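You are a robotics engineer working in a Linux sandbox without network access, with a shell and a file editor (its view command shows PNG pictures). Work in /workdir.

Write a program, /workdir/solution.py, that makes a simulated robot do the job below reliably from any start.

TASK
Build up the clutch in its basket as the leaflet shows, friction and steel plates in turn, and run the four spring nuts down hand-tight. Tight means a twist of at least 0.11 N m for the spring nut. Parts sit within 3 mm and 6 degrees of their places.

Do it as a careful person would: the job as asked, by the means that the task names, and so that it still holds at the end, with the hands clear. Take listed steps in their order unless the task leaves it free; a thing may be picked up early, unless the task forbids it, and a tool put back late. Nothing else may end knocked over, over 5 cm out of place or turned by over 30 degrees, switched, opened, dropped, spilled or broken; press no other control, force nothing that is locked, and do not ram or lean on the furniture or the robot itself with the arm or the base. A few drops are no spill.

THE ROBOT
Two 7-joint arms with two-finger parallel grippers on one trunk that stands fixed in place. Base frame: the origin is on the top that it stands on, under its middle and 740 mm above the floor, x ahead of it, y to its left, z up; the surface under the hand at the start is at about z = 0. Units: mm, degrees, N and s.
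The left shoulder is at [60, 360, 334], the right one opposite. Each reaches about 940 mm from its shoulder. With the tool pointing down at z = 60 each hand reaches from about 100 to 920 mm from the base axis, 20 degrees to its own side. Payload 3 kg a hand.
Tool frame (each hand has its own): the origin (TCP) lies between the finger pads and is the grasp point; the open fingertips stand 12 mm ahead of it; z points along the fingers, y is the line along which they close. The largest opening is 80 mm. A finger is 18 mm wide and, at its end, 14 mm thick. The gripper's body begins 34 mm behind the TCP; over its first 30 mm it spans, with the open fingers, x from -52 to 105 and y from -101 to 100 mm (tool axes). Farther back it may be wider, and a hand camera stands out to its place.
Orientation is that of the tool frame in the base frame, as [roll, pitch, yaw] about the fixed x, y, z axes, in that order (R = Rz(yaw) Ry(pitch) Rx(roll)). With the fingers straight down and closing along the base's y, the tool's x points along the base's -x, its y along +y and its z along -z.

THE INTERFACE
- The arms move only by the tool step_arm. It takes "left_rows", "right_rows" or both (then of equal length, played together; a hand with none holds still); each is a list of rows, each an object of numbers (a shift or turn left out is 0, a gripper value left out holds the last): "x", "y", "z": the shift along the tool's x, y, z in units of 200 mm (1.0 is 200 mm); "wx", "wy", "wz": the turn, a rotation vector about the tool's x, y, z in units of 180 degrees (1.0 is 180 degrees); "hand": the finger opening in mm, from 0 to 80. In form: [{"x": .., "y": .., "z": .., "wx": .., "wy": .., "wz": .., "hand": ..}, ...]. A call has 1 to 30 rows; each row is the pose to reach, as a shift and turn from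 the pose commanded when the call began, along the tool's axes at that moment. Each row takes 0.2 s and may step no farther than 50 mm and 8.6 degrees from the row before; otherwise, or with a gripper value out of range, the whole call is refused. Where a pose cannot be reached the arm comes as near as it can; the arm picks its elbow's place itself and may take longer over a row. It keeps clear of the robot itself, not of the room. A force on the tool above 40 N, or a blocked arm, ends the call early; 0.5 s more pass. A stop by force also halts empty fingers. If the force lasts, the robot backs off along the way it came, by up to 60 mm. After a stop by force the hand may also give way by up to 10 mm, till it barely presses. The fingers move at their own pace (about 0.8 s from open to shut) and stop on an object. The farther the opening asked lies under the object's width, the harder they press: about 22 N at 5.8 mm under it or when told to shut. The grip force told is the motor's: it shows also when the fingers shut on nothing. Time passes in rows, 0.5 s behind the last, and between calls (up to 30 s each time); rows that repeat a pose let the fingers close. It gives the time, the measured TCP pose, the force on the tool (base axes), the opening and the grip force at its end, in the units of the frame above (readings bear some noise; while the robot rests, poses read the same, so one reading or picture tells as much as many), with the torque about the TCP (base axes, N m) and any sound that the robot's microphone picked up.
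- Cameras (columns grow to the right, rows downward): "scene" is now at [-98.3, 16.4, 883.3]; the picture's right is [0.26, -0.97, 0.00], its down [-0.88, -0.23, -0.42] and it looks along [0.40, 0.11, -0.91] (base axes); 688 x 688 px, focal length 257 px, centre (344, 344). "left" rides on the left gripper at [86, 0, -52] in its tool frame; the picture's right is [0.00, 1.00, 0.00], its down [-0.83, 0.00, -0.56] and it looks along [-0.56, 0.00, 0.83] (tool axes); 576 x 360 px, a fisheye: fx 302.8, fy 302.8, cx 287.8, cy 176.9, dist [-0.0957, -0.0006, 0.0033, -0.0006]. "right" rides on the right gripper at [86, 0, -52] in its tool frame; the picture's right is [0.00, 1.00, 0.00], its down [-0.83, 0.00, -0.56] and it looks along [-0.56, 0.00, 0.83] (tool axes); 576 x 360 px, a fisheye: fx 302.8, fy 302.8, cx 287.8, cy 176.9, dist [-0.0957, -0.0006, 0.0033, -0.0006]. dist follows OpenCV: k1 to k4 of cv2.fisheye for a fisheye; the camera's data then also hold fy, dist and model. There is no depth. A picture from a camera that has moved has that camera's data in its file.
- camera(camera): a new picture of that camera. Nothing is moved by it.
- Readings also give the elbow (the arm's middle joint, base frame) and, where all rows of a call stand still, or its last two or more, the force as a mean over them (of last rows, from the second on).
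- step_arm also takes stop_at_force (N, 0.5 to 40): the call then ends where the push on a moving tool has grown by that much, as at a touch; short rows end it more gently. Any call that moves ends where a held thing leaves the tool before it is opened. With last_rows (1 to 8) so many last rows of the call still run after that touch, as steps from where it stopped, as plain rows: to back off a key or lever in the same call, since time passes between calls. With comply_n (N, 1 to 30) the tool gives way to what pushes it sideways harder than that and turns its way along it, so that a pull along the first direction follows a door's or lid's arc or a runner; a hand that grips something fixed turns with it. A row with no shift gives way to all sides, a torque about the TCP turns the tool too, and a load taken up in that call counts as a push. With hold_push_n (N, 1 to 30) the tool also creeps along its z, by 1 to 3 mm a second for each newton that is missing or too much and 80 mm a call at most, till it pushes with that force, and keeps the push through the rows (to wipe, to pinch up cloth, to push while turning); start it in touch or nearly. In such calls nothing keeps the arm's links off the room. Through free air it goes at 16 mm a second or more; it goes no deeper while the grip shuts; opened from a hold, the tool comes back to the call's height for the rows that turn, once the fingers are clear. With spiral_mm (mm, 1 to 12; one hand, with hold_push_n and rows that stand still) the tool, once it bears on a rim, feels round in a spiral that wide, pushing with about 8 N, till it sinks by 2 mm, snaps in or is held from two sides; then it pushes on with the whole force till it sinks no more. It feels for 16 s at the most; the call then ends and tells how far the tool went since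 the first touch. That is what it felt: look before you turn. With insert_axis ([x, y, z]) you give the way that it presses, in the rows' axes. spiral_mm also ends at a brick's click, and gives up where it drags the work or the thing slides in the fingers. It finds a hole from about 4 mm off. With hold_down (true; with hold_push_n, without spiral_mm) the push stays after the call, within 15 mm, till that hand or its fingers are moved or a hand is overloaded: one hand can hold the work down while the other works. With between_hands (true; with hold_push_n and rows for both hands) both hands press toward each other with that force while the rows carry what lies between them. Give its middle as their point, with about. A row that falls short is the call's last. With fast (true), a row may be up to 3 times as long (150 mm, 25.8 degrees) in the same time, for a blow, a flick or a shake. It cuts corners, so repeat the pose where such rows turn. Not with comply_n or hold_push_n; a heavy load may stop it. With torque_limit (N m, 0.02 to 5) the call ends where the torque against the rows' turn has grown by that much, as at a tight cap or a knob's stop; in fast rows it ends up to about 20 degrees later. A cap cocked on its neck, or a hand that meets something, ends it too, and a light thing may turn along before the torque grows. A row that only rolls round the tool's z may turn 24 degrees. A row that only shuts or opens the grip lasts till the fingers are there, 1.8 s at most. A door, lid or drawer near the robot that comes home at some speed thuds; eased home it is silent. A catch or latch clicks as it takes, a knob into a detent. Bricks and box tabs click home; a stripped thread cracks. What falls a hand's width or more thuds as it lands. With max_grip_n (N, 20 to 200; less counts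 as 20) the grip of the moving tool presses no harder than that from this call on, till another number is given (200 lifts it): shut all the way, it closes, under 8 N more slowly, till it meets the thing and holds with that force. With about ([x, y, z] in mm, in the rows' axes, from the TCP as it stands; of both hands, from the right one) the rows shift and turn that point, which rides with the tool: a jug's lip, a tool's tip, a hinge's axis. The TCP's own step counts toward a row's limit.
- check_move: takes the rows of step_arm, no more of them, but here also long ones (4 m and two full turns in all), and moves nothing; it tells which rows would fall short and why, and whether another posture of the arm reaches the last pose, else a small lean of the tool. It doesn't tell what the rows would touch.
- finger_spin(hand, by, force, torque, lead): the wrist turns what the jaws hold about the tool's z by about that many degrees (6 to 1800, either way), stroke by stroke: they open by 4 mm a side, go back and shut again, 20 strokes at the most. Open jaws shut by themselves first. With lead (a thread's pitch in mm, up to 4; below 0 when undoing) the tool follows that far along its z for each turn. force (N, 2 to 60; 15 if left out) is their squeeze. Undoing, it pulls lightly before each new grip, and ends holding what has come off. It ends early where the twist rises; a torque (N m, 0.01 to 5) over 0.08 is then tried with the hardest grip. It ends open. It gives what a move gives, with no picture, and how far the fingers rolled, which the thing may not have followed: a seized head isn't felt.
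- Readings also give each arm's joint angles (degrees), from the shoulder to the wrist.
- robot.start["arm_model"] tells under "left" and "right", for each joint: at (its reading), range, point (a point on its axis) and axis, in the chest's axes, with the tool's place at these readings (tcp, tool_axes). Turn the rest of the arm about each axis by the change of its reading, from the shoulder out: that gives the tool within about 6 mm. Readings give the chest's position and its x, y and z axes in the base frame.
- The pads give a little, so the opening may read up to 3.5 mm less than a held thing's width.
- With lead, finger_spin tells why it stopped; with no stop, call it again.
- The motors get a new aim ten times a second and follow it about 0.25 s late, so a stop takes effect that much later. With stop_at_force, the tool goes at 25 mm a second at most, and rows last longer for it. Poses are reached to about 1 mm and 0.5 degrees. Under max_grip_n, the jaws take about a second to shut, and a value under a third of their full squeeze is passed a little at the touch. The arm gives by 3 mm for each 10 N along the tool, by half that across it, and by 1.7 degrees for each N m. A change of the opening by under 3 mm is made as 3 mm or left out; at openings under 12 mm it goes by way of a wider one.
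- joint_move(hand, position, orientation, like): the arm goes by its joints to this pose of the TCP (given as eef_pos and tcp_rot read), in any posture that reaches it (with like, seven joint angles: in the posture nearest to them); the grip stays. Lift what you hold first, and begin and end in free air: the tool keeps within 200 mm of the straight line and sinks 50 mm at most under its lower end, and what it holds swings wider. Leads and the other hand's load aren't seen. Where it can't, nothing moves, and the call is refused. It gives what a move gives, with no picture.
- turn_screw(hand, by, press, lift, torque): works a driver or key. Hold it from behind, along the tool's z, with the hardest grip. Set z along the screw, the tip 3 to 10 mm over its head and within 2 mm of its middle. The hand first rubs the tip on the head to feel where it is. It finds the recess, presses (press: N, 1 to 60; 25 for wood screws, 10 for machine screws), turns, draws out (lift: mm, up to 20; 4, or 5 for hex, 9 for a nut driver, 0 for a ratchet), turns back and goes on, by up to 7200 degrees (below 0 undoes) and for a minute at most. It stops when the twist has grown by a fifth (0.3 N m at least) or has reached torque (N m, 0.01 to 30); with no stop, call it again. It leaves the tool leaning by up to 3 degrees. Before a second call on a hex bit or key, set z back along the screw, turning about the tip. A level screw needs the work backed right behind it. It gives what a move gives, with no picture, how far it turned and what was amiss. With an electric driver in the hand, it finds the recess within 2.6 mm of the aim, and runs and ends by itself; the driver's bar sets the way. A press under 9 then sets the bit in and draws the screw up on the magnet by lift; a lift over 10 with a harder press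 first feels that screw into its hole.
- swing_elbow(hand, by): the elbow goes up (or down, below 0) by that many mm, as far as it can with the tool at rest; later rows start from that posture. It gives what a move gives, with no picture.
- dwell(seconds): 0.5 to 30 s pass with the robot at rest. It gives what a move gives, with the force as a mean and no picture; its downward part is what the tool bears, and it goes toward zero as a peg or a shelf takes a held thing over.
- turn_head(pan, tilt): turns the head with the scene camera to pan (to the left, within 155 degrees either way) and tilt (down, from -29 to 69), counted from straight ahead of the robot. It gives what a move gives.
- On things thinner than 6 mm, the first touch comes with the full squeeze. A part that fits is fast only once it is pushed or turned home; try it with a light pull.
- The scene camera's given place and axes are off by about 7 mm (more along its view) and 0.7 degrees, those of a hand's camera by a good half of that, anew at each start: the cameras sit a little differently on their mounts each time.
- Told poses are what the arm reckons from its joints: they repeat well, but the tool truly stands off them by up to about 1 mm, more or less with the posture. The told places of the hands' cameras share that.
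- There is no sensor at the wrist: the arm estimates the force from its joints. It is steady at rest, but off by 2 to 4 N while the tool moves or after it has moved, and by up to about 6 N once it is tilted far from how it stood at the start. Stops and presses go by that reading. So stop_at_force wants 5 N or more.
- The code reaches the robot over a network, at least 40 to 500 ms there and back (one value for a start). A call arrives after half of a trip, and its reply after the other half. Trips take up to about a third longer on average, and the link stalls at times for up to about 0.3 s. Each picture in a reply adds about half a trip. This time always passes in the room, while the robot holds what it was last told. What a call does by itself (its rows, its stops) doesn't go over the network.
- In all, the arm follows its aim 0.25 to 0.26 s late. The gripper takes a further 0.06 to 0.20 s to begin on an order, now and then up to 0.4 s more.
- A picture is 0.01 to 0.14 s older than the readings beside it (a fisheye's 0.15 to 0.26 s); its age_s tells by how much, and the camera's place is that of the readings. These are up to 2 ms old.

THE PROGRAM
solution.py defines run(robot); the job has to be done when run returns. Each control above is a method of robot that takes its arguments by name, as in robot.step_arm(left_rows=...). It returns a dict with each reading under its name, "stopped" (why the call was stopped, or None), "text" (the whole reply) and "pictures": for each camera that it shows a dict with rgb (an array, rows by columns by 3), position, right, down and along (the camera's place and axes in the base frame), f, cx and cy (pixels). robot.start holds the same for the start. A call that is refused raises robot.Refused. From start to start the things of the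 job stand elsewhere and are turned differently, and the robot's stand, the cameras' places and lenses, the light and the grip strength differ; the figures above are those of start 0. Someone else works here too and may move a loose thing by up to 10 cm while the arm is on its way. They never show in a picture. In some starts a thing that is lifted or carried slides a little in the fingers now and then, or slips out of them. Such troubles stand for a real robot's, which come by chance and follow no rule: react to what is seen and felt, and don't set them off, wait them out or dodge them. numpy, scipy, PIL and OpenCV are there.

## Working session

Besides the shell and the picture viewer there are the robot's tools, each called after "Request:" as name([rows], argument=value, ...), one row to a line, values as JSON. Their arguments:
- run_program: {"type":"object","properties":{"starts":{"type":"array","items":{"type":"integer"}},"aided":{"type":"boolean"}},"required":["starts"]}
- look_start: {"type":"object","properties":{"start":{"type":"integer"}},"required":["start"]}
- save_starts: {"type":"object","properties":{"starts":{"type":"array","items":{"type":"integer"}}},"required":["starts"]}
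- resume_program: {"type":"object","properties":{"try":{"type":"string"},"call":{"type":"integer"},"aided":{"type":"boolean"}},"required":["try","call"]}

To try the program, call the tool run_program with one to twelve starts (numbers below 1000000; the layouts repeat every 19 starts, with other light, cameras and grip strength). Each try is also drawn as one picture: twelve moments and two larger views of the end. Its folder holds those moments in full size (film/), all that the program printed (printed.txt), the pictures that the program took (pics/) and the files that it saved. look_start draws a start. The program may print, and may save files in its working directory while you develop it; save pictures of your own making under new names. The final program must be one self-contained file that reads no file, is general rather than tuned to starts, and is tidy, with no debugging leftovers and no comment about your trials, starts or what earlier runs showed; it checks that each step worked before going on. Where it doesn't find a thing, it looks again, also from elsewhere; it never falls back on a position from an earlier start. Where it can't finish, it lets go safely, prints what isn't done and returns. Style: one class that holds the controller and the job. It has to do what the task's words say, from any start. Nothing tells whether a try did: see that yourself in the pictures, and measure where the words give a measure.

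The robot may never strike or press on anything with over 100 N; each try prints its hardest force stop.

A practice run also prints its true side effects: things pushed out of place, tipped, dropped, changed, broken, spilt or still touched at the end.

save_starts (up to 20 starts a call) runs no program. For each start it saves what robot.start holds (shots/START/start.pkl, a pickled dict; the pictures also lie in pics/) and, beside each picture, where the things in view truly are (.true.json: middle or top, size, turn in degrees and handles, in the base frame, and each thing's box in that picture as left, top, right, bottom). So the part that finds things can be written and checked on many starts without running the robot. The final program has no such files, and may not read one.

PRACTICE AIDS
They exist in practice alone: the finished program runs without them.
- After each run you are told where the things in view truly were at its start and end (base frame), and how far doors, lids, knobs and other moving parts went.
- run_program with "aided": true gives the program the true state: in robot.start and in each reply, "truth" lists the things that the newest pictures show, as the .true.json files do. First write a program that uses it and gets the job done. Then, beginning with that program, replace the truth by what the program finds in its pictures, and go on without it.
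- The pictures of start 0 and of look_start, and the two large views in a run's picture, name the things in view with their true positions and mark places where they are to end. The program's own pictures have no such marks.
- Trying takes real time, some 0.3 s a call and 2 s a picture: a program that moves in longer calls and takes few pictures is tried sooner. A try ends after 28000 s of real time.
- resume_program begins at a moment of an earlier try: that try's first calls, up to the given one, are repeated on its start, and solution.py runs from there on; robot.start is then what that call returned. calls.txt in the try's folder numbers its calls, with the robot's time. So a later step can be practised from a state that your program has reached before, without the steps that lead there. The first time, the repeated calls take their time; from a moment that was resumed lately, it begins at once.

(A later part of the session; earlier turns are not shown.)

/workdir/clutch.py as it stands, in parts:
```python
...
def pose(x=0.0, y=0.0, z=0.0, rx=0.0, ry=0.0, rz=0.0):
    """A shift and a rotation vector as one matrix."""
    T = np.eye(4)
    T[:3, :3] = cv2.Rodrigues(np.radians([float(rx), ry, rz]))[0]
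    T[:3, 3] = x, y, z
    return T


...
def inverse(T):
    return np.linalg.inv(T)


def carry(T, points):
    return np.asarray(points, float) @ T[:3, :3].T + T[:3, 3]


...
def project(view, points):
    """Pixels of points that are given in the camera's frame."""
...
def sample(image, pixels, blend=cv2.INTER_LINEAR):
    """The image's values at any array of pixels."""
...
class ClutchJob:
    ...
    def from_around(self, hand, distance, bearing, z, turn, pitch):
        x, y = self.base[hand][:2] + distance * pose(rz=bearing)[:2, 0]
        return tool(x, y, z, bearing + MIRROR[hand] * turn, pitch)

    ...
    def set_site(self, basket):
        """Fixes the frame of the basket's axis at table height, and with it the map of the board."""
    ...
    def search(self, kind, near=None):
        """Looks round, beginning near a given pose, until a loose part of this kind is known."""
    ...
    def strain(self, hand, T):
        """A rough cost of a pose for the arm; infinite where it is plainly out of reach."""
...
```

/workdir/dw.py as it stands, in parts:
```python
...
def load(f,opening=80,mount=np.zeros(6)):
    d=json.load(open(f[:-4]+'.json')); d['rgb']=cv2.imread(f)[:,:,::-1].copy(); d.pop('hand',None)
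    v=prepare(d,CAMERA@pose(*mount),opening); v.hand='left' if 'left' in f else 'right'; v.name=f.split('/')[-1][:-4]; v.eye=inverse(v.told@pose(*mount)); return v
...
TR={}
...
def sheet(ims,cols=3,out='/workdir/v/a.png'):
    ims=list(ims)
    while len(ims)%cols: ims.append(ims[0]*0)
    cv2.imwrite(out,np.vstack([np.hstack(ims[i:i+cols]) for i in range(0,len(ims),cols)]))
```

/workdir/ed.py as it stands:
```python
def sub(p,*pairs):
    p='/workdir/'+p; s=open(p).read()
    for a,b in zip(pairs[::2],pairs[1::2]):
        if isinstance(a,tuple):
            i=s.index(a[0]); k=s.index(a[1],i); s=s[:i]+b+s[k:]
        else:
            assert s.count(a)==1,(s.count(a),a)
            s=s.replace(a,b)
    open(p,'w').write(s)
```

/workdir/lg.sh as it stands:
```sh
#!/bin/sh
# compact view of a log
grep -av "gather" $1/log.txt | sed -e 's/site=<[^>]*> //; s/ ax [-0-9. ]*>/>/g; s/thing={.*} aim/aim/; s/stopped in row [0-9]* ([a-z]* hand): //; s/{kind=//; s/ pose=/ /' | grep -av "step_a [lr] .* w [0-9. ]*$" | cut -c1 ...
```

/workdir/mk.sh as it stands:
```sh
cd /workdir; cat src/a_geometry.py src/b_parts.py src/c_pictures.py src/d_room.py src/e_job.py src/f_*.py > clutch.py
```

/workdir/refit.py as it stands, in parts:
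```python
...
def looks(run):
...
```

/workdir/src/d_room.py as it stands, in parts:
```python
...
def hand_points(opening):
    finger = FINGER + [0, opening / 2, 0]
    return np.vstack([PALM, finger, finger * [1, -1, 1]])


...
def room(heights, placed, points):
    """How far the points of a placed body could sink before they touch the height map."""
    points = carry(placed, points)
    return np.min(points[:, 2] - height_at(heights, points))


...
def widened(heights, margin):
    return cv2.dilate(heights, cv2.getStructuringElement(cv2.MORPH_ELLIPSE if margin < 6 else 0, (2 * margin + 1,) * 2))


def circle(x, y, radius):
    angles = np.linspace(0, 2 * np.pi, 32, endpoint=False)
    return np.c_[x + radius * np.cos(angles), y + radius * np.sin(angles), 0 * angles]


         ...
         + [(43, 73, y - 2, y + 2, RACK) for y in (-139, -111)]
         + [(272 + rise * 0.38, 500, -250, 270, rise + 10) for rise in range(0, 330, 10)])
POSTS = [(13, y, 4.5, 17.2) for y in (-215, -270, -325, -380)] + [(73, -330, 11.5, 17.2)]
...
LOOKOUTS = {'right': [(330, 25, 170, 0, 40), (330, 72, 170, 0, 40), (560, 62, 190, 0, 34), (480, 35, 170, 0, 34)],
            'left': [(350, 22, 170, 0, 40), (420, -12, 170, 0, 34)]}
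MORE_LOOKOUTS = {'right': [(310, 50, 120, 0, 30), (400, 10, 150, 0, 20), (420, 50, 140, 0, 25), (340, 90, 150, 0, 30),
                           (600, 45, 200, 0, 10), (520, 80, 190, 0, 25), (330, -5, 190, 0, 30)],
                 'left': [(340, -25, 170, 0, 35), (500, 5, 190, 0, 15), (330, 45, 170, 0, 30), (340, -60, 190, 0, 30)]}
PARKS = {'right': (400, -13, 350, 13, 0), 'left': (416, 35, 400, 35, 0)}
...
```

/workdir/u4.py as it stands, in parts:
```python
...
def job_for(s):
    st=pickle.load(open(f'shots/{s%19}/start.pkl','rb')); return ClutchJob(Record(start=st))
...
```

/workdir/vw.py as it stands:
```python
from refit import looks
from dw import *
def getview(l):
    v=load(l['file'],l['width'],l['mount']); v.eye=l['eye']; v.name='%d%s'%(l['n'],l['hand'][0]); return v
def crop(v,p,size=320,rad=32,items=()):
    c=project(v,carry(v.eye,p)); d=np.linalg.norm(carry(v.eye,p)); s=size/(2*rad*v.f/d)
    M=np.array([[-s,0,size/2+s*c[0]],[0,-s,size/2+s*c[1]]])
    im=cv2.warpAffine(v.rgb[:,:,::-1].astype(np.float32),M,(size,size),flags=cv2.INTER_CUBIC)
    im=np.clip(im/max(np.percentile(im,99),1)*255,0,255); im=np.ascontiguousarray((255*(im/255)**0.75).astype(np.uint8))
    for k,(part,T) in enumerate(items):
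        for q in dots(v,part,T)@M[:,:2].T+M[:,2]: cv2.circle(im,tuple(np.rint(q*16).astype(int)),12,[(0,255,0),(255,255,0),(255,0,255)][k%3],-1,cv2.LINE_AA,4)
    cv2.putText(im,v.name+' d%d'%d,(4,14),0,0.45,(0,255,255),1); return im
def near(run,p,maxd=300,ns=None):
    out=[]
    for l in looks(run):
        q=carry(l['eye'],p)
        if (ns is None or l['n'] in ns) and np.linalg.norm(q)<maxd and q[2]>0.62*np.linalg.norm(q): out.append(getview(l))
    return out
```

```bash
cd /workdir; cat > y1.py <<'E'
from vw import *
import sys
vs=near('027_start37',np.array([203,310,39.]),450)
print([v.name for v in vs])
hub=pose(203,310,39,rz=-114)
ims=[crop(v,hub[:3,3],300,110,[(PARTS['hub'],hub)]) for v in vs[:12]]
sheet(ims)
E
python3 y1.py; sed -n 1,40p dw.py; cat x5.py
```

```text
['8r', '13r', '17r', '24l', '26l', '29l', '31l', '35l', '38l', '40l', '44l', '50l', '54r', '56r', '79r', '83r', '87r', '92r', '94r', '96r', '100l', '102l', '106l', '119l']
"""offline helpers"""
import json,glob,pickle,re,ast,time,sys
try: from clutch import *
except ImportError: from core import *
np.set_printoptions(precision=2,suppress=True,linewidth=170)
MOUNTS=pickle.load(open('/workdir/mounts.pkl','rb'))
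def load(f,opening=80,mount=np.zeros(6)):
    d=json.load(open(f[:-4]+'.json')); d['rgb']=cv2.imread(f)[:,:,::-1].copy(); d.pop('hand',None)
    v=prepare(d,CAMERA@pose(*mount),opening); v.hand='left' if 'left' in f else 'right'; v.name=f.split('/')[-1][:-4]; v.eye=inverse(v.told@pose(*mount)); return v
def pics(s,c,cal=True): return [load(f,80,MOUNTS[s,c] if cal else np.zeros(6)) for f in sorted(glob.glob(f'/workdir/runs/014_start{s}/pics/*_{c}.png'))[1:]]
NAMES={'thrust washer':'washer','clutch hub':'hub','lifter plate':'lifter','clutch spring':'spring','release bearing':'bearing','push pin':'pin','spring nut':'nut'}
TR={}
for l in open('/workdir/all_truth.txt'):
    if l.startswith('START'): s=int(l.split()[1]); TR[s]=[]; continue
    m=re.match(r'\s+([a-z ]+) (\[.*?\]) (\[.*?\]) (\S+) (\d+)',l); TR[s].append((NAMES.get(m[1],m[1]),np.array(ast.literal_eval(m[2])),float(m[4]),int(m[5])))
def dots(view,part,placed,others=()):
    T=view.eye@placed; P,_=edges(part,inverse(T)[:3,3]); P=carry(T,P); return project(view,P[in_sight(view,P,[(o,view.eye@t) for o,t in others])])
def overlay(view,items,size=400,margin=10,others=(),text='',whole=False):
    U=[dots(view,p,T,others) for p,T in items]
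    A=np.vstack(U) if sum(map(len,U)) and not whole else np.array([[0,0],[576,360.]]); lo,hi=A.min(0)-margin,A.max(0)+margin; c=(lo+hi)/2; s=size/max(hi-lo)
    H=size*5//8 if whole else size
    M=np.array([[-s,0,size/2+s*c[0]],[0,-s,H/2+s*c[1]]])
    im=view.rgb[:,:,::-1].astype(np.float32); im=cv2.warpAffine(im,M,(size,H),flags=cv2.INTER_CUBIC)
    im=np.clip(im/np.percentile(im,99)*255,0,255); im=np.ascontiguousarray((255*(im/255)**0.75).astype(np.uint8))
    for k,u in enumerate(U):
        for p in u@M[:,:2].T+M[:,2]: cv2.circle(im,tuple(np.rint(p*16).astype(int)),6 if whole else 12,[(0,255,0),(255,255,0),(255,0,255)][k%3],-1,cv2.LINE_AA,4)
    cv2.putText(im,getattr(view,'name','')+' '+text,(4,14),0,0.45,(0,255,255),1)
    return im
def sheet(ims,cols=3,out='/workdir/v/a.png'):
    ims=list(ims)
    while len(ims)%cols: ims.append(ims[0]*0)
    cv2.imwrite(out,np.vstack([np.hstack(ims[i:i+cols]) for i in range(0,len(ims),cols)]))
from u4 import *
from devrun import short
def resume(f,s):
    j=job_for(s); vars(j).update(pickle.load(open('runs/'+f,'rb'))); keep=j.fitted,j.seen_site; j.set_site(j.site); j.fitted,j.seen_site=keep
    j.make_way=lambda h:None; j.can_reach=lambda *a:True; return j
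if __name__=='__main__':
  for f,s in (('025_start31/job_53.pkl',31),('025_start29/job_356.pkl',29),('025_start27/job_267.pkl',27),('025_start32/job_250.pkl',32),('025_start25/job_434.pkl',25)):
    j=resume(f,s); st=STEPS[len(j.fitted)-1]; th=[t for t in j.loose if t.kind==st.kind]; t0=time.process_time()
    print(f,st.kind,[t.pose[:2,3] for t in th])
    for t in th: print('   ',' '.join('%s%d/%d:%.0f'%(g.hand[0],wrap(g.yaw),g.pitch,g.cost) for g in j.grasps(t,j.maps(t))[:14]))
    print('  ',short(j.plan(th,st)).split('thing')[0],short(j.plan(th))[-260:]); print('  clearing',short(j.plan_clearing(th))[-260:],'%.1f'%(time.process_time()-t0))
```

View /workdir/v/a.png

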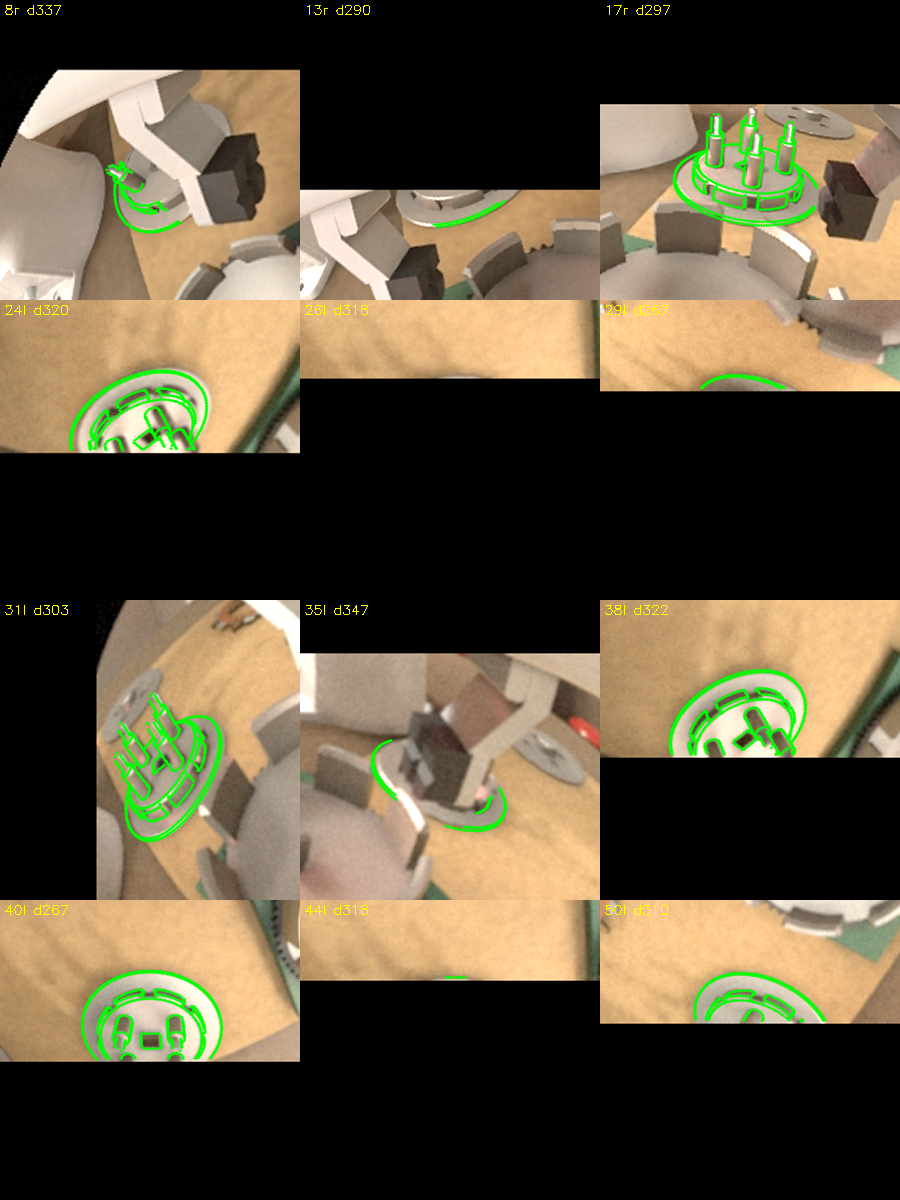

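```bash
cd /workdir; cat u4.py | head -30; cat > y2.py <<'E'
from u4 import *
from vw import *
j=job_for(18)
l=[l for l in looks('027_start37') if l['n']==24][0]; V=getview(l)
V=load(l['file'],80)
xs,ys=np.arange(0,560,10),np.arange(-470,680,10)
G=np.stack(np.meshgrid(xs,ys,[15.],indexing='ij'),-1)[:,:,0]
def cover(hand,lk,rad,bx=282):
    T=j.from_around(hand,*lk); eye=inverse(T@CAMERA); cam=(T@CAMERA)[:3,3]
    ring=np.vstack([circle(0,0,rad+3),circle(0,0,rad*0.7),circle(0,0,rad*0.4)])[::2]
    P=G[:,:,None]+ring
    k=sample(V.valid,project(V,carry(eye,P)),cv2.INTER_NEAREST)>0
    k&=np.linalg.norm(P-cam,axis=-1)<2.2*(cam[2]-15)+20
    # basket shadow
    for z in (30,50,71,90):
        Q=P+(cam-P)*((z-15)/(cam[2]-15)); k&=np.hypot(Q[...,0]-bx,Q[...,1]-130)>(64 if z<80 else 36)
    return k.mean(-1)>(0.93 if rad>20 else 0.99)
def show(sets,out='v/a.png'):
    ims=[]
    for lks in sets:
      row=[]
      for rad in (56,10):
        n=sum(cover(h,lk,rad).astype(int) for h,lk in lks)
        im=np.uint8([[0,0,160],[0,160,220],[60,200,60],[40,130,40]])[np.minimum(n,3)]
        im=cv2.resize(im[::-1,::-1],None,fx=6,fy=6,interpolation=0)
        px=lambda x,y:(int((ys[-1]-y)*0.6+3),int((xs[-1]-x)*0.6+3))
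        for s in TR:
            for k,c,_,_ in TR[s]:
                if k in PARTS and (PARTS[k].radius>30)==(rad>30): cv2.circle(im,px(*c[:2]),2,(255,255,255),-1)
        for c,r in (((60,360),92),((60,-360),92),((0,0),60),((282,130),70)): cv2.circle(im,px(*c),int(r*.6),(0,0,0),2)
        row.append(im)
      ims.append(np.hstack(row))
    cv2.imwrite(out,np.vstack(ims))
A=[(h,lk) for h in PARKS for lk in LOOKOUTS[h]]; B=[(h,lk) for h in PARKS for lk in MORE_LOOKOUTS[h]]
if __name__=='__main__': show([A,A+B])
E
python3 y2.py
```

```text
from dw import *
def job_for(s):
    st=pickle.load(open(f'shots/{s%19}/start.pkl','rb')); return ClutchJob(Record(start=st))
if __name__=='__main__':
  ims=[]
  for s in map(int,sys.argv[1:]):
    j=job_for(s); R=pics(s,'right',False); L=pics(s,'left',False); t=time.process_time()
    T=j.find_basket(R[2:4]); print(s,'basket',numbers(T),'%.1f'%(time.process_time()-t)); j.set_site(T)
    for h,V in (('right',R[4:]),('left',L[2:])):
        ok=j.solve_mount(h,V); print(h,ok,'%.2f'%abs(numbers(j.mount[h])-MOUNTS[s,h]).max(),end=' ')
    for v in R[:4]+L[:2]+R[4:]+L[2:]:
        v.eye=inverse(v.told@j.mount[v.hand]); j.notice(v)
    print('%.1f s'%(time.process_time()-t))
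    for th in j.loose:
        c=[(np.linalg.norm(p-th.pose[:3,3]),p,y) for n,p,y,_ in TR[s] if n==th.kind]; d,p,y=min(c,key=lambda a:a[0]) if c else (999,0,0)
        per=PARTS[th.kind].period
        if (d>3 and th.kind!='nut') or th.share<0.5 or lean(th.pose)>20: print('   %-15s'%th.kind,th.pose[:3,3],'lean %.0f axis %s share %.2f range %.0f'%(lean(th.pose),th.pose[:2,2],th.share,th.range),'err %.1f'%d,('%.1f'%wrap(heading(th.pose)-y,per)) if per else '')
    print({k:j.missing(k) for k in PARTS if j.missing(k)})
    ims+=[overlay(v,[(PARTS[t.kind],t.pose) for t in j.loose],800,whole=True) for v in R[:2]]
  sheet(ims,2)
```

View /workdir/v/a.png

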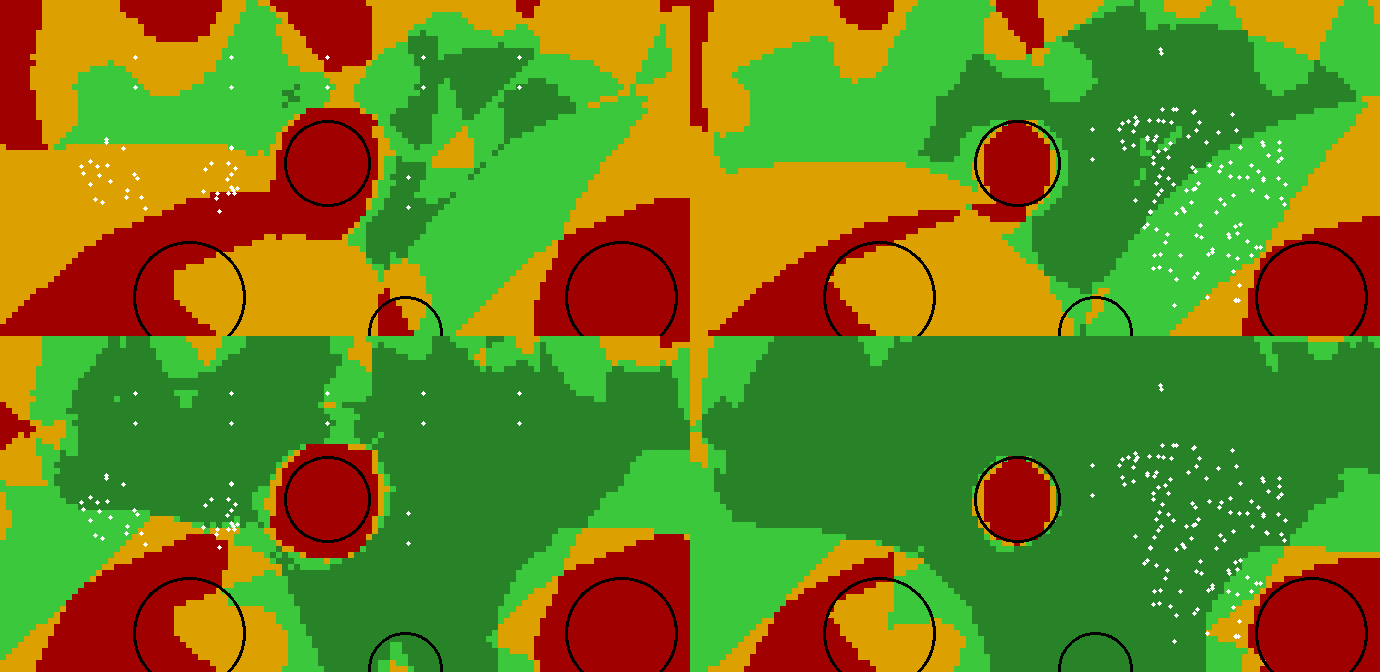

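```bash
cd /workdir; cat > y3.py <<'E'
from y2 import *
j.set_site(pose(282,130,35))
cands=[]
for h in PARKS:
    for d,b,z,t,p in product((300,340,400,480,560),range(-75,96,15),(150,190),(0,-70,80,160),(0,20,35,50)):
        T=j.from_around(h,d,b,z,t,p); c=j.strain(h,T)-14*(h=='left')
        body=carry(T,hand_points(80))
        other=j.base['left' if h=='right' else 'right'][:2]
        if c<16 and room(j.floor,T,hand_points(80))>25 and body[:,2].min()>100 and np.hypot(*(body[:,:2]-other).T).min()>190 and np.hypot(*body[:,:2].T).min()>130 and body[:,1].min()>-440: cands.append((h,(d,b,z,t,p),c))
print(len(cands))
X,Y=G[...,0],G[...,1]
def region(rad): return (X>50)&(X<540)&(Y>-420)&(Y<640)&(np.hypot(X-60,Y-360)>85+rad)&(np.hypot(X-60,Y+360)>85+rad)&(np.hypot(X,Y)>55+rad)&(np.maximum(abs(X-282),abs(Y-130))>70+rad)
R=[region(56),region(10)]
pts=[np.array([c[:2] for s in TR for k,c,_,_ in TR[s] if k in PARTS and k!='basket' and (PARTS[k].radius>30)==big]) for big in (True,False)]
W=[r*(0.15+(np.min(np.linalg.norm(G[:,:,None,:2]-p,axis=-1),-1)<110)) for r,p in zip(R,pts)]
C={(h,lk):[cover(h,lk,56),cover(h,lk,10)] for h,lk,c in cands}
cost={(h,lk):c for h,lk,c in cands}
for k in A+B: C[k]=[cover(*k,56),cover(*k,10)]
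pickle.dump((C,cost,W),open('/tmp/cov.pkl','wb'))
E
time python3 y3.py; cat > y4.py <<'E'
from y2 import *
C,cost,W=pickle.load(open('/tmp/cov.pkl','rb'))
def value(ks):
    return sum((w*np.array([1,0.25,0.05,0])[np.minimum(sum(C[k][i].astype(int) for k in ks),3)]).sum() for i,w in enumerate(W))
def add(ks,hand=None):
    n=[sum(C[k][i].astype(int) for k in ks) for i in (0,1)]; g=[W[i]*np.array([.75,0.2,0.05,0])[np.minimum(n[i],3)] for i in (0,1)]
    best=max((k for k in cost if hand in(None,k[0]) and k not in ks),key=lambda k:(g[0][C[k][0]].sum()+g[1][C[k][1]].sum())*(1-0.012*cost[k])); print(best,'%.1f'%cost[best],value(ks+[best])); return ks+[best]
A2=add(A,'left'); B2=A2
for i in range(11): B2=add(B2)
show([A2,B2])
E
python3 y4.py
```

```text
1601
('left', (400, 15, 190, 0, 50)) 1.0 498.2475
('right', (480, 30, 190, -70, 50)) 9.2 273.84
('left', (400, 0, 190, 80, 50)) 1.7 151.765
('left', (480, -45, 190, -70, 50)) 9.2 85.61999999999999
('left', (480, -15, 190, 0, 20)) 1.0 47.495000000000005
('left', (400, 45, 190, -70, 50)) 9.2 26.9625
('right', (400, 45, 190, 80, 50)) 1.7 11.81
('right', (340, 45, 190, 0, 0)) 1.1 6.2675
('right', (340, 45, 190, 0, 50)) 1.0 3.7675
('left', (340, 45, 190, 0, 50)) 1.0 1.4275
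('right', (480, 15, 190, 0, 35)) 1.0 0.7375
('left', (300, 60, 190, -70, 50)) 9.2 0.06
real	2m42.098s
user	2m40.792s
sys	0m1.411s
```

View /workdir/v/a.png

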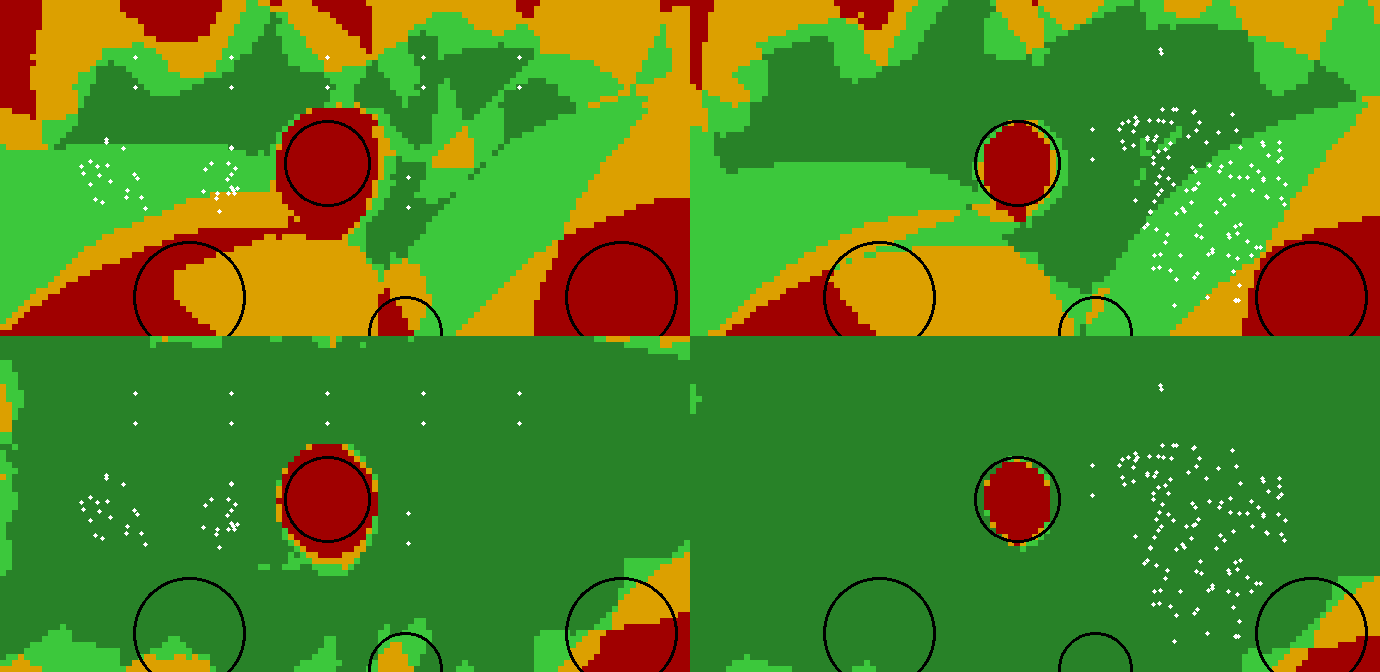

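```bash
cd /workdir; cat > y5.py <<'E'
from y2 import *
C,cost,W=pickle.load(open('/tmp/cov.pkl','rb'))
j.set_site(pose(282,130,35))
def value(ks):
    for k in ks:
        if k not in C: C[k]=[cover(*k,56),cover(*k,10)]
    return sum((w*np.array([1,0.25,0.05,0])[np.minimum(sum(C[k][i].astype(int) for k in ks),3)]).sum() for i,w in enumerate(W))
R=[('right',lk) for lk in LOOKOUTS['right']]
A2=R+[('left',lk) for lk in [(340,35,190,0,50),(340,-5,190,0,55),(450,-10,190,0,30)]]
B2=A2+[('right',lk) for lk in [(310, 50, 120, 0, 30), (400, 10, 150, 0, 20), (420, 50, 140, 0, 25),(340,45,190,0,55),(340,80,190,0,45),(480,30,190,-70,40),(400,45,190,80,40),(600,45,200,0,10)]]+[('left',lk) for lk in [(400,15,190,0,50),(400,0,190,80,40),(480,-45,190,-70,40),(500,10,190,0,15),(340,-45,190,0,45)]]
print(value(A),value(A2),value(B2))
for h,lk in B2:
    T=j.from_around(h,*lk); body=carry(T,hand_points(80)); print(h,lk,'%.1f'%j.strain(h,T),'%.0f'%body[:,2].min(),'%.0f'%room(j.floor,T,hand_points(80)),T[:3,3])
show([A2,B2])
E
python3 y5.py
```

```text
875.9775 454.72249999999997 3.805
right (330, 25, 170, 0, 40) 1.0 155 146 [ 359.28 -220.74  170.  ]
right (330, 72, 170, 0, 40) 1.0 155 146 [162.18 -46.35 170.  ]
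right (560, 62, 190, 0, 34) 1.0 175 104 [323.1  134.25 190.  ]
right (480, 35, 170, 0, 34) 1.0 155 113 [453.39 -84.88 170.  ]
left (340, 35, 190, 0, 50) 15.0 175 166 [338.71 554.82 190.  ]
left (340, -5, 190, 0, 55) 15.0 173 30 [398.91 330.17 190.  ]
left (450, -10, 190, 0, 30) 15.0 175 42 [503.36 281.66 190.  ]
right (310, 50, 120, 0, 30) 1.0 105 94 [ 259.46 -122.73  120.  ]
right (400, 10, 150, 0, 20) 1.0 136 127 [ 454.12 -290.74  150.  ]
right (420, 50, 140, 0, 25) 1.0 125 110 [330.17 -38.46 140.  ]
right (340, 45, 190, 0, 55) 1.0 173 164 [ 300.62 -119.78  190.  ]
right (340, 80, 190, 0, 45) 1.0 175 -709 [119.24 -25.37 190.  ]
right (480, 30, 190, -70, 40) 9.2 175 97 [ 475.89 -120.2   190.  ]
right (400, 45, 190, 80, 40) 1.7 175 166 [343.04 -77.36 190.  ]
right (600, 45, 200, 0, 10) 1.0 187 146 [484.46  64.06 200.  ]
left (400, 15, 190, 0, 50) 15.0 175 159 [446.57 463.33 190.  ]
left (400, 0, 190, 80, 40) 15.7 175 150 [460.2 359.8 190. ]
left (480, -45, 190, -70, 40) 23.2 175 166 [399.61  20.39 190.  ]
left (500, 10, 190, 0, 15) 15.0 176 63 [552.6  446.62 190.  ]
left (340, -45, 190, 0, 45) 15.0 175 104 [300.62 119.38 190.  ]
```

View /workdir/v/a.png

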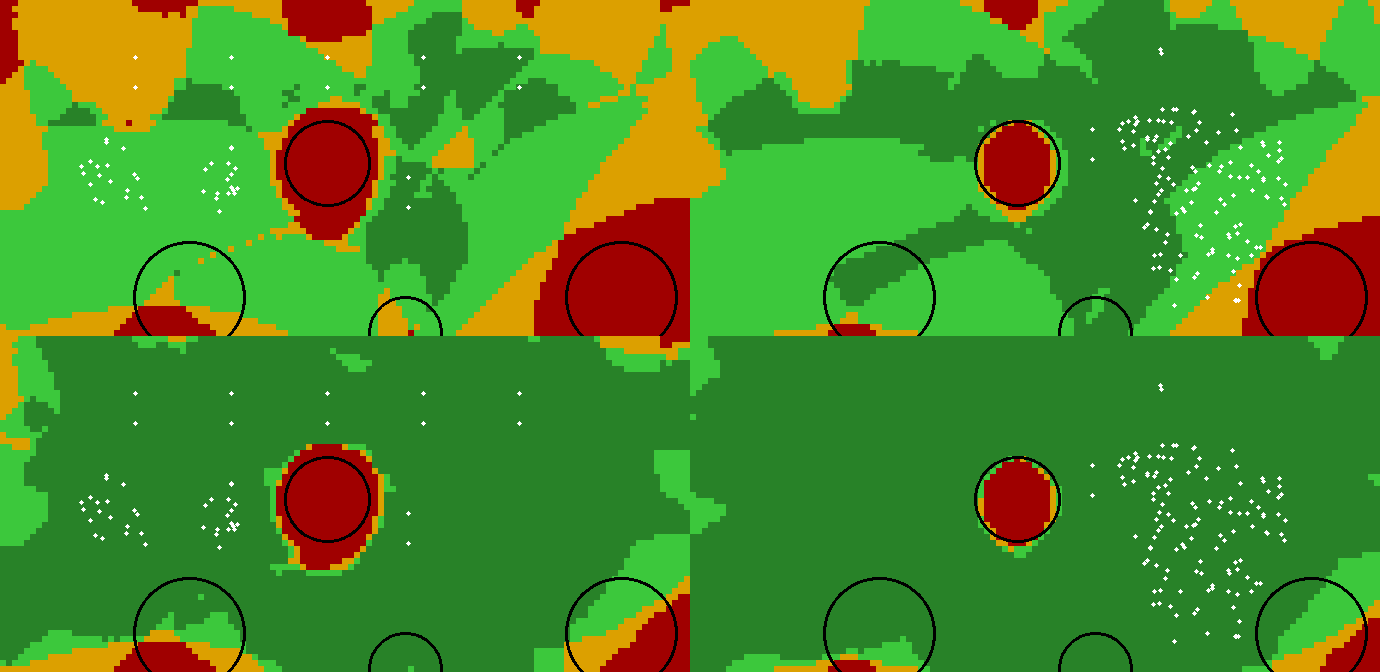

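```bash
cd /workdir; cat > y5.py <<'E'
from y2 import *
C,cost,W=pickle.load(open('/tmp/cov.pkl','rb'))
def value(ks):
    for k in ks:
        if k not in C: C[k]=[cover(*k,56),cover(*k,10)]
    return sum((w*np.array([1,0.25,0.05,0])[np.minimum(sum(C[k][i].astype(int) for k in ks),3)]).sum() for i,w in enumerate(W))
R=[('right',lk) for lk in LOOKOUTS['right']]
A2=R+[('left',lk) for lk in [(330,30,190,0,50),(310,-18,190,0,48),(420,-12,170,0,30)]]
B2=A2+[('right',lk) for lk in [(310, 50, 120, 0, 30), (400, 10, 150, 0, 20), (420, 50, 140, 0, 25),(340,45,190,0,55),(340,66,190,0,50),(480,30,190,-70,40),(400,45,190,80,40),(600,50,200,0,10)]]+[('left',lk) for lk in [(400,20,190,0,45),(400,0,190,80,40),(480,-45,190,-70,40),(480,15,190,0,10),(340,-45,190,0,45)]]
print(value(A),value(A2),value(B2))
for h,lk in B2:
    T=j.from_around(h,*lk); body=carry(T,hand_points(80)); rr=[]
    for x in (282,232):
        j.set_site(pose(x,130,35)); rr.append(room(widened(j.floor,12),T,hand_points(80)))
    print(h,lk,'%.1f'%j.strain(h,T),'%.0f'%body[:,2].min(),np.round(rr),T[:3,3])
show([A2,B2])
E
python3 y5.py
```

```text
875.9775 547.4525 7.83
right (330, 25, 170, 0, 40) 1.0 155 [138. 139.] [ 359.28 -220.74  170.  ]
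right (330, 72, 170, 0, 40) 1.0 155 [146. 146.] [162.18 -46.35 170.  ]
right (560, 62, 190, 0, 34) 1.0 175 [104. 104.] [323.1  134.25 190.  ]
right (480, 35, 170, 0, 34) 1.0 155 [ 83. -22.] [453.39 -84.88 170.  ]
left (330, 30, 190, 0, 50) 15.0 175 [166. 159.] [345.99 524.8  190.  ]
left (310, -18, 190, 0, 48) 15.0 175 [133.  40.] [355.03 264.   190.  ]
left (420, -12, 170, 0, 30) 15.0 155 [ 56. -34.] [471.02 272.48 170.  ]
right (310, 50, 120, 0, 30) 1.0 105 [88. 88.] [ 259.46 -122.73  120.  ]
right (400, 10, 150, 0, 20) 1.0 136 [127. 127.] [ 454.12 -290.74  150.  ]
right (420, 50, 140, 0, 25) 1.0 125 [ 86. 109.] [330.17 -38.46 140.  ]
right (340, 45, 190, 0, 55) 1.0 173 [164. 157.] [ 300.62 -119.78  190.  ]
right (340, 66, 190, 0, 50) 1.0 175 [150. 141.] [198.49 -49.59 190.  ]
right (480, 30, 190, -70, 40) 9.2 175 [ 67. -63.] [ 475.89 -120.2   190.  ]
right (400, 45, 190, 80, 40) 1.7 175 [160. 159.] [343.04 -77.36 190.  ]
right (600, 50, 200, 0, 10) 1.0 187 [166.  76.] [445.87  99.43 200.  ]
left (400, 20, 190, 0, 45) 15.0 175 [166. 164.] [436.08 496.61 190.  ]
left (400, 0, 190, 80, 40) 15.7 175 [120. -15.] [460.2 359.8 190. ]
left (480, -45, 190, -70, 40) 23.2 175 [151.  31.] [399.61  20.39 190.  ]
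left (480, 15, 190, 0, 10) 15.0 177 [ 96. -34.] [523.84 484.03 190.  ]
left (340, -45, 190, 0, 45) 15.0 175 [104. 104.] [300.62 119.38 190.  ]
```

```bash
cd /workdir; awk '/START/{s=$2} !/plate|spring|hub|washer|bearing|pin/{ if (s==0||s==7||s==18||s==3||s==5) print}' all_truth.txt | cut -c1-150; ls start0/pics; ls runs/027_start37/film
```

```text
START 0 [542.8, 278.1, 350.0] [545.1, -201.6, 348.9] [14.9, 65.2] [-98.3  16.4 883.3] [0.0, 0.2, 333.9]
START 3 [499.8, 220.5, 284.5] [495.3, -202.1, 288.9] [14.3, 66.0] [-99.2  15.4 882.5] [-0.2, 0.0, 333.9]
START 5 [529.5, 182.3, 268.1] [621.7, -319.3, 344.7] [15.9, 63.8] [-96.8  18.  884.9] [0.0, 0.0, 334.1]
    clutch leaflet [657.0, 119.0, 133.0] [420.0, 193.0, 265.0] -89.0 0 [0.0, 265.0] 
START 7 [613.6, 257.9, 316.7] [558.0, -275.4, 367.4] [17.4, 68.8] [-103.9   17.6  879.6] [0.1, -0.1, 333.9]
START 18 [533.7, 169.8, 269.4] [527.0, -190.3, 260.3] [13.1, 67.7] [-101.2   13.6  880.7] [0.2, -0.2, 334.0]
000_left.json
000_left.png
000_right.json
000_right.png
000_scene.json
000_scene.png
00_0s.png
01_17s.png
02_32s.png
03_59s.png
04_97s.png
05_113s.png
06_139s.png
07_157s.png
08_185s.png
09_228s.png
10_254s.png
11_285s.png
```

View /workdir/runs/027_start37/film.png

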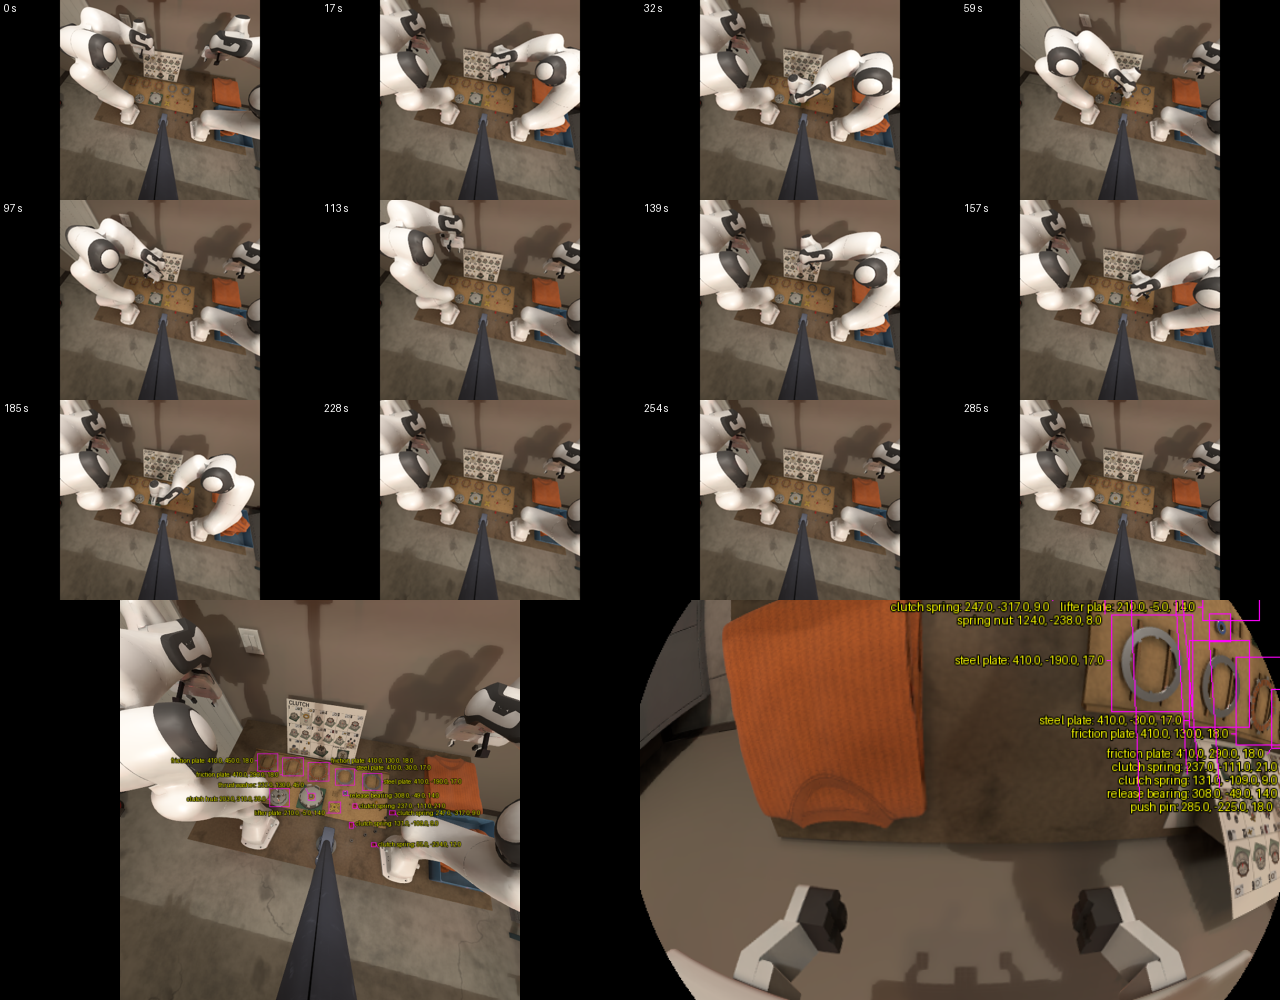

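```bash
cd /workdir; python3 - <<'E'
from ed import sub
sub('src/d_room.py',"for rise in range(0, 330, 10)])","for rise in range(0, 280, 10)])",
"""            'left': [(350, 22, 170, 0, 40), (420, -12, 170, 0, 34)]}
MORE_LOOKOUTS = {'right': [(310, 50, 120, 0, 30), (400, 10, 150, 0, 20), (420, 50, 140, 0, 25), (340, 90, 150, 0, 30),
                           (600, 45, 200, 0, 10), (520, 80, 190, 0, 25), (330, -5, 190, 0, 30)],
                 'left': [(340, -25, 170, 0, 35), (500, 5, 190, 0, 15), (330, 45, 170, 0, 30), (340, -60, 190, 0, 30)]}""",
"""            'left': [(330, 30, 190, 0, 50), (310, -18, 190, 0, 48), (420, -12, 180, 0, 30)]}
MORE_LOOKOUTS = {'right': [(310, 50, 120, 0, 30), (400, 10, 150, 0, 20), (420, 50, 140, 0, 25), (340, 45, 190, 0, 55),
                           (340, 66, 190, 0, 50), (450, 25, 190, -70, 40), (400, 45, 190, 80, 40),
                           (600, 50, 200, 0, 10)],
                 'left': [(400, 20, 190, 0, 45), (380, 5, 190, 80, 40), (480, -45, 190, -70, 40), (460, 18, 190, 0, 10),
                          (340, -45, 190, 0, 45)]}""")
E
sh mk.sh; sed -i 's/^R=.*/A2=A/; /^A2=R/d; s/^B2=.*/B2=A+B/' y5.py; python3 y5.py; sh lg.sh runs/027_start50 220 | grep -a -B12 -A12 "40 N\|above\|overload" | head -80
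```

```text
533.5725 533.5725 7.875
right (330, 25, 170, 0, 40) 1.0 155 [138. 139.] [ 359.28 -220.74  170.  ]
right (330, 72, 170, 0, 40) 1.0 155 [146. 146.] [162.18 -46.35 170.  ]
right (560, 62, 190, 0, 34) 1.0 175 [104. 104.] [323.1  134.25 190.  ]
right (480, 35, 170, 0, 34) 1.0 155 [83. -4.] [453.39 -84.88 170.  ]
left (330, 30, 190, 0, 50) 15.0 175 [166. 159.] [345.99 524.8  190.  ]
left (310, -18, 190, 0, 48) 15.0 175 [133.  50.] [355.03 264.   190.  ]
left (420, -12, 180, 0, 30) 15.0 165 [82. -8.] [471.02 272.48 180.  ]
right (310, 50, 120, 0, 30) 1.0 105 [88. 88.] [ 259.46 -122.73  120.  ]
right (400, 10, 150, 0, 20) 1.0 136 [127. 127.] [ 454.12 -290.74  150.  ]
right (420, 50, 140, 0, 25) 1.0 125 [ 86. 109.] [330.17 -38.46 140.  ]
right (340, 45, 190, 0, 55) 1.0 173 [164. 157.] [ 300.62 -119.78  190.  ]
right (340, 66, 190, 0, 50) 1.0 175 [150. 141.] [198.49 -49.59 190.  ]
right (450, 25, 190, -70, 40) 9.2 175 [110. -20.] [ 468.04 -170.02  190.  ]
right (400, 45, 190, 80, 40) 1.7 175 [160. 159.] [343.04 -77.36 190.  ]
right (600, 50, 200, 0, 10) 1.0 187 [166.  76.] [445.87  99.43 200.  ]
left (400, 20, 190, 0, 45) 15.0 175 [166. 164.] [436.08 496.61 190.  ]
left (380, 5, 190, 80, 40) 15.7 175 [159.  35.] [438.75 392.92 190.  ]
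left (480, -45, 190, -70, 40) 23.2 175 [151.  51.] [399.61  20.39 190.  ]
left (460, 18, 190, 0, 10) 15.0 177 [157.  59.] [497.69 501.95 190.  ]
left (340, -45, 190, 0, 45) 15.0 175 [104. 104.] [300.62 119.38 190.  ]
   sight view342 moved [ 0.8  0.5 -0.1 -0.7 -0.   0. ] <303.28 111.82 122.02 yaw 73.5 lean 0.9> [0.5  0.49 0.33] site 283.6 130.3 0.3 -0.6 hub 0.2 0.1 -0.4
      truth spring [302.0, 111.0, 122.0] -102.0 0
   #343 t660 step_a r [301.1, 111.5, 92.2] F [0.1, -0.1, 1.3] M [-0.17, -0.13, 0.13] w 17.0 37.4  FORCE 
   lower right -> 2.53
   insert right -> True
   sight view347 moved [-0.2 -0.1  0.4  0.8  0.7 -0.2] <301.70 111.64 78.53 yaw -1.2 lean 1.1> [0.68 0.49 0.31] site 283.3 130.4 0.4 -0.6 hub 0.2 0.0 -0.1
      truth spring [301.0, 112.0, 78.0] -102.0 0
   sits  -> True
== step 13 lifter call 347 t 665 cpu 39
   plan  -> {pose=<261.0 -3.7 22.0 yaw 44.3 tilt 0.0> pitch=0 width=70.00 cost=12.76 hand=right aim=fit goal=<283.5 130.4 102.8 yaw 134.3 tilt 0.2>}
   seen view350 lifter <261.37 -4.79 13.82 yaw -0.7 lean 0.5> share=0.48 range=130.77}
      truth lifter [260.0, -5.0, 14.0] -90.0 0
   #352 t674 step_a r [261.6, -5.1, 22.2] F [-0.3, -0.9, 1.1] M [-0.14, -0.07, -0.05] w 80.0 0.0  the force on the tool passed its limit at 40 N (the readings are from after the stop); the commanded pose is now the measu
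   lower right -> 0.53
   measure_hold  -> <-0.6 0.2 8.1 yaw 44.7 tilt 0.9>
   pick  -> True
   has_slid  -> False
   sight view358 moved [ 0.9  0.6  0.4 -0.6 -0.3 -0. ] <284.56 131.29 113.82 yaw 89.7 lean 0.4> [0.45 0.59 0.37] site 283.2 130.7 0.2 -0.7 hub 0.4 0.0 0.0
      truth lifter [283.0, 131.0, 114.0] 0.0 0
   #359 t686 step_a r [283.6, 130.4, 103.1] F [-0.5, -1.2, 1.0] M [-0.01, 0.09, -0.21] w 69.0 37.8  FORCE 
   lower right -> 3.11
   insert right -> True
   sight view363 moved [ 0.7  0.   0.3 -0.1  0.2 -0.2] <284.23 130.78 95.15 yaw -0.8 lean 0.2> [0.49 0.58 0.48] site 283.2 130.5 0.2 -0.6 hub 0.3 0.0 0.0
      truth lifter [283.0, 131.0, 95.0] 0.0 0
   sits  -> True
```

```bash
cd /workdir; cat > y6.py <<'E'
import glob,re
n=0;picks=0;runs=0
for d in sorted(glob.glob('runs/02[0-9]_*')+glob.glob('runs/01[5-9]_*')):
    try: L=open(d+'/log.txt',errors='replace').read().split('\n')
    except: continue
    runs+=1; step=''; 
    for i,l in enumerate(L):
        if l.startswith('== step'): step=l[:32]
        if 'pick  -> True' in l: picks+=1
        if l.startswith('   plan  -> {'): plan=l
        if 'left the tool' in l or 'has_slid  -> True' in l:
            n+=1; m=re.search(r'pose=<([^>]*)>',plan); a=re.search(r'aim=(\w+)',plan)
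            new=[x[:110] for x in L[i+1:i+4] if 'new view' in x]
            print(d[5:],step,'from',m[1][:22],a and a[1],'|',l[:52].strip(),new[:1])
print(n,picks,runs)
E
python3 y6.py
```

```text
024_start3 == step 8 pressure plate call 15 from 239.0 464.8 29.4 yaw 4 stand | #162 t362 step_a l [458.8, 155.3, 81.3] F [0.8, 2 ['   new view165 {kind=pressure plate pose=<454.66 200.21 18.81 yaw 17.8 lean 0.4 ax -0.00 0.01> share=0.67 rang']
024_start3 == step 13 lifter call 274 t 607 from 242.6 -60.1 21.6 yaw 1 fit | #286 t634 step_a r [280.7, 130.5, 121.6] F [0.8, []
025_start21 == step 16 nut call 354 t 1013 c from 116.5 -216.2 22.1 yaw  stand | #371 t1036 step_a r [221.8, -134.6, 47.2] F [0.2, ['   new view374 {kind=nut pose=<178.67 -157.92 7.44 yaw -0.3 lean 0.1 ax 0.00 0.00> share=0.50 range=247.45}']
025_start25 == step 2 hub call 53 t 124 cpu  from 232.3 310.0 46.7 yaw 1 fit | #62 t137 step_a r [264.6, 223.9, 133.7] F [-0.6, ['   new view65 {kind=hub pose=<246.64 284.55 37.65 yaw 89.4 lean 0.3 ax -0.00 0.00> share=0.45 range=212.33}']
025_start26 == step 17 nut call 444 t 1342 c from 129.0 -241.0 24.0 yaw  lay | #473 t1366 step_a r [232.3, -98.5, 63.1] F [2.2, ['   new view476 {kind=nut pose=<206.15 -130.01 16.96 yaw 138.5 lean 90.2 ax -0.75 0.66> share=0.54 range=219.25']
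025_start28 == step 12 spring call 264 t 519 from 185.7 -84.0 17.5 yaw - stand | #273 t534 step_a r [221.0, -48.6, 44.6] F [0.3, 0 ['   new view276 {kind=spring pose=<112.67 -4.00 8.99 yaw 56.2 lean 89.6 ax 0.56 0.83> share=0.50 range=254.47}']
025_start28 == step 16 nut call 420 t 1106 c from 434.4 -108.8 28.4 yaw  fit | #428 t1116 step_a r [433.9, -108.7, 40.2] F [1.6, ['   new view431 {kind=nut pose=<434.12 -107.97 16.40 yaw -0.1 lean 0.1 ax -0.00 -0.00> share=0.79 range=209.42}']
025_start29 == step 11 spring call 254 t 483 from 134.4 -192.0 29.3 yaw  stand | #273 t504 step_a r [194.5, -126.0, 66.0] F [2.1, ['   new view276 {kind=spring pose=<144.74 -175.75 12.00 yaw 0.6 lean 0.4 ax 0.01 0.00> share=0.65 range=235.57}']
025_start30 == step 11 spring call 257 t 563 from 179.1 -175.3 19.3 yaw  lay | #275 t592 step_a l [255.4, -169.2, 48.4] F [-0.2, ['   new view278 {kind=spring pose=<258.87 -133.89 17.93 yaw 57.4 lean 89.8 ax 0.54 0.84> share=0.53 range=191.7']
027_start33 == step 1 washer call 33 t 74 cp from 340.4 4.6 26.0 yaw 90. fit | #44 t107 step_a r [339.7, 3.8, 56.1] F [-1.1, 0.0 ['   new view47 {kind=washer pose=<342.05 4.55 17.19 yaw 0.6 lean 0.1 ax 0.00 0.00> share=0.51 range=204.40}']
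027_start33 == step 12 spring call 281 t 554 from 109.9 -108.1 26.0 yaw  fit | #292 t577 step_a l [110.2, -107.4, 57.0] F [0.2, ['   new view295 {kind=spring pose=<110.69 -107.23 12.00 yaw 0.0 lean 0.2 ax 0.00 0.00> share=0.63 range=206.48}']
027_start35 == step 13 lifter call 315 t 610 from 260.8 -5.1 21.9 yaw 45 fit | #324 t623 step_a r [272.0, 48.1, 108.6] F [-0.3, ['   new view327 {kind=lifter pose=<276.63 25.71 13.23 yaw 21.8 lean 0.4 ax -0.01 -0.01> share=0.49 range=196.31']
027_start44 == step 19 pin call 509 t 1598 c from 338.9 -168.4 29.9 yaw  fit | has_slid  -> True []
027_start48 == step 14 nut call 332 t 557 cp from 214.0 -127.1 30.4 yaw  stand | #341 t571 step_a r [378.2, -106.0, 50.0] F [-1.4, ['   new view344 {kind=nut pose=<333.05 -104.81 16.39 yaw -0.2 lean 0.2 ax 0.00 -0.00> share=0.57 range=211.54}']
027_start48 == step 16 nut call 418 t 1132 c from 430.1 -190.7 28.0 yaw  fit | has_slid  -> True []
15 651 37
```

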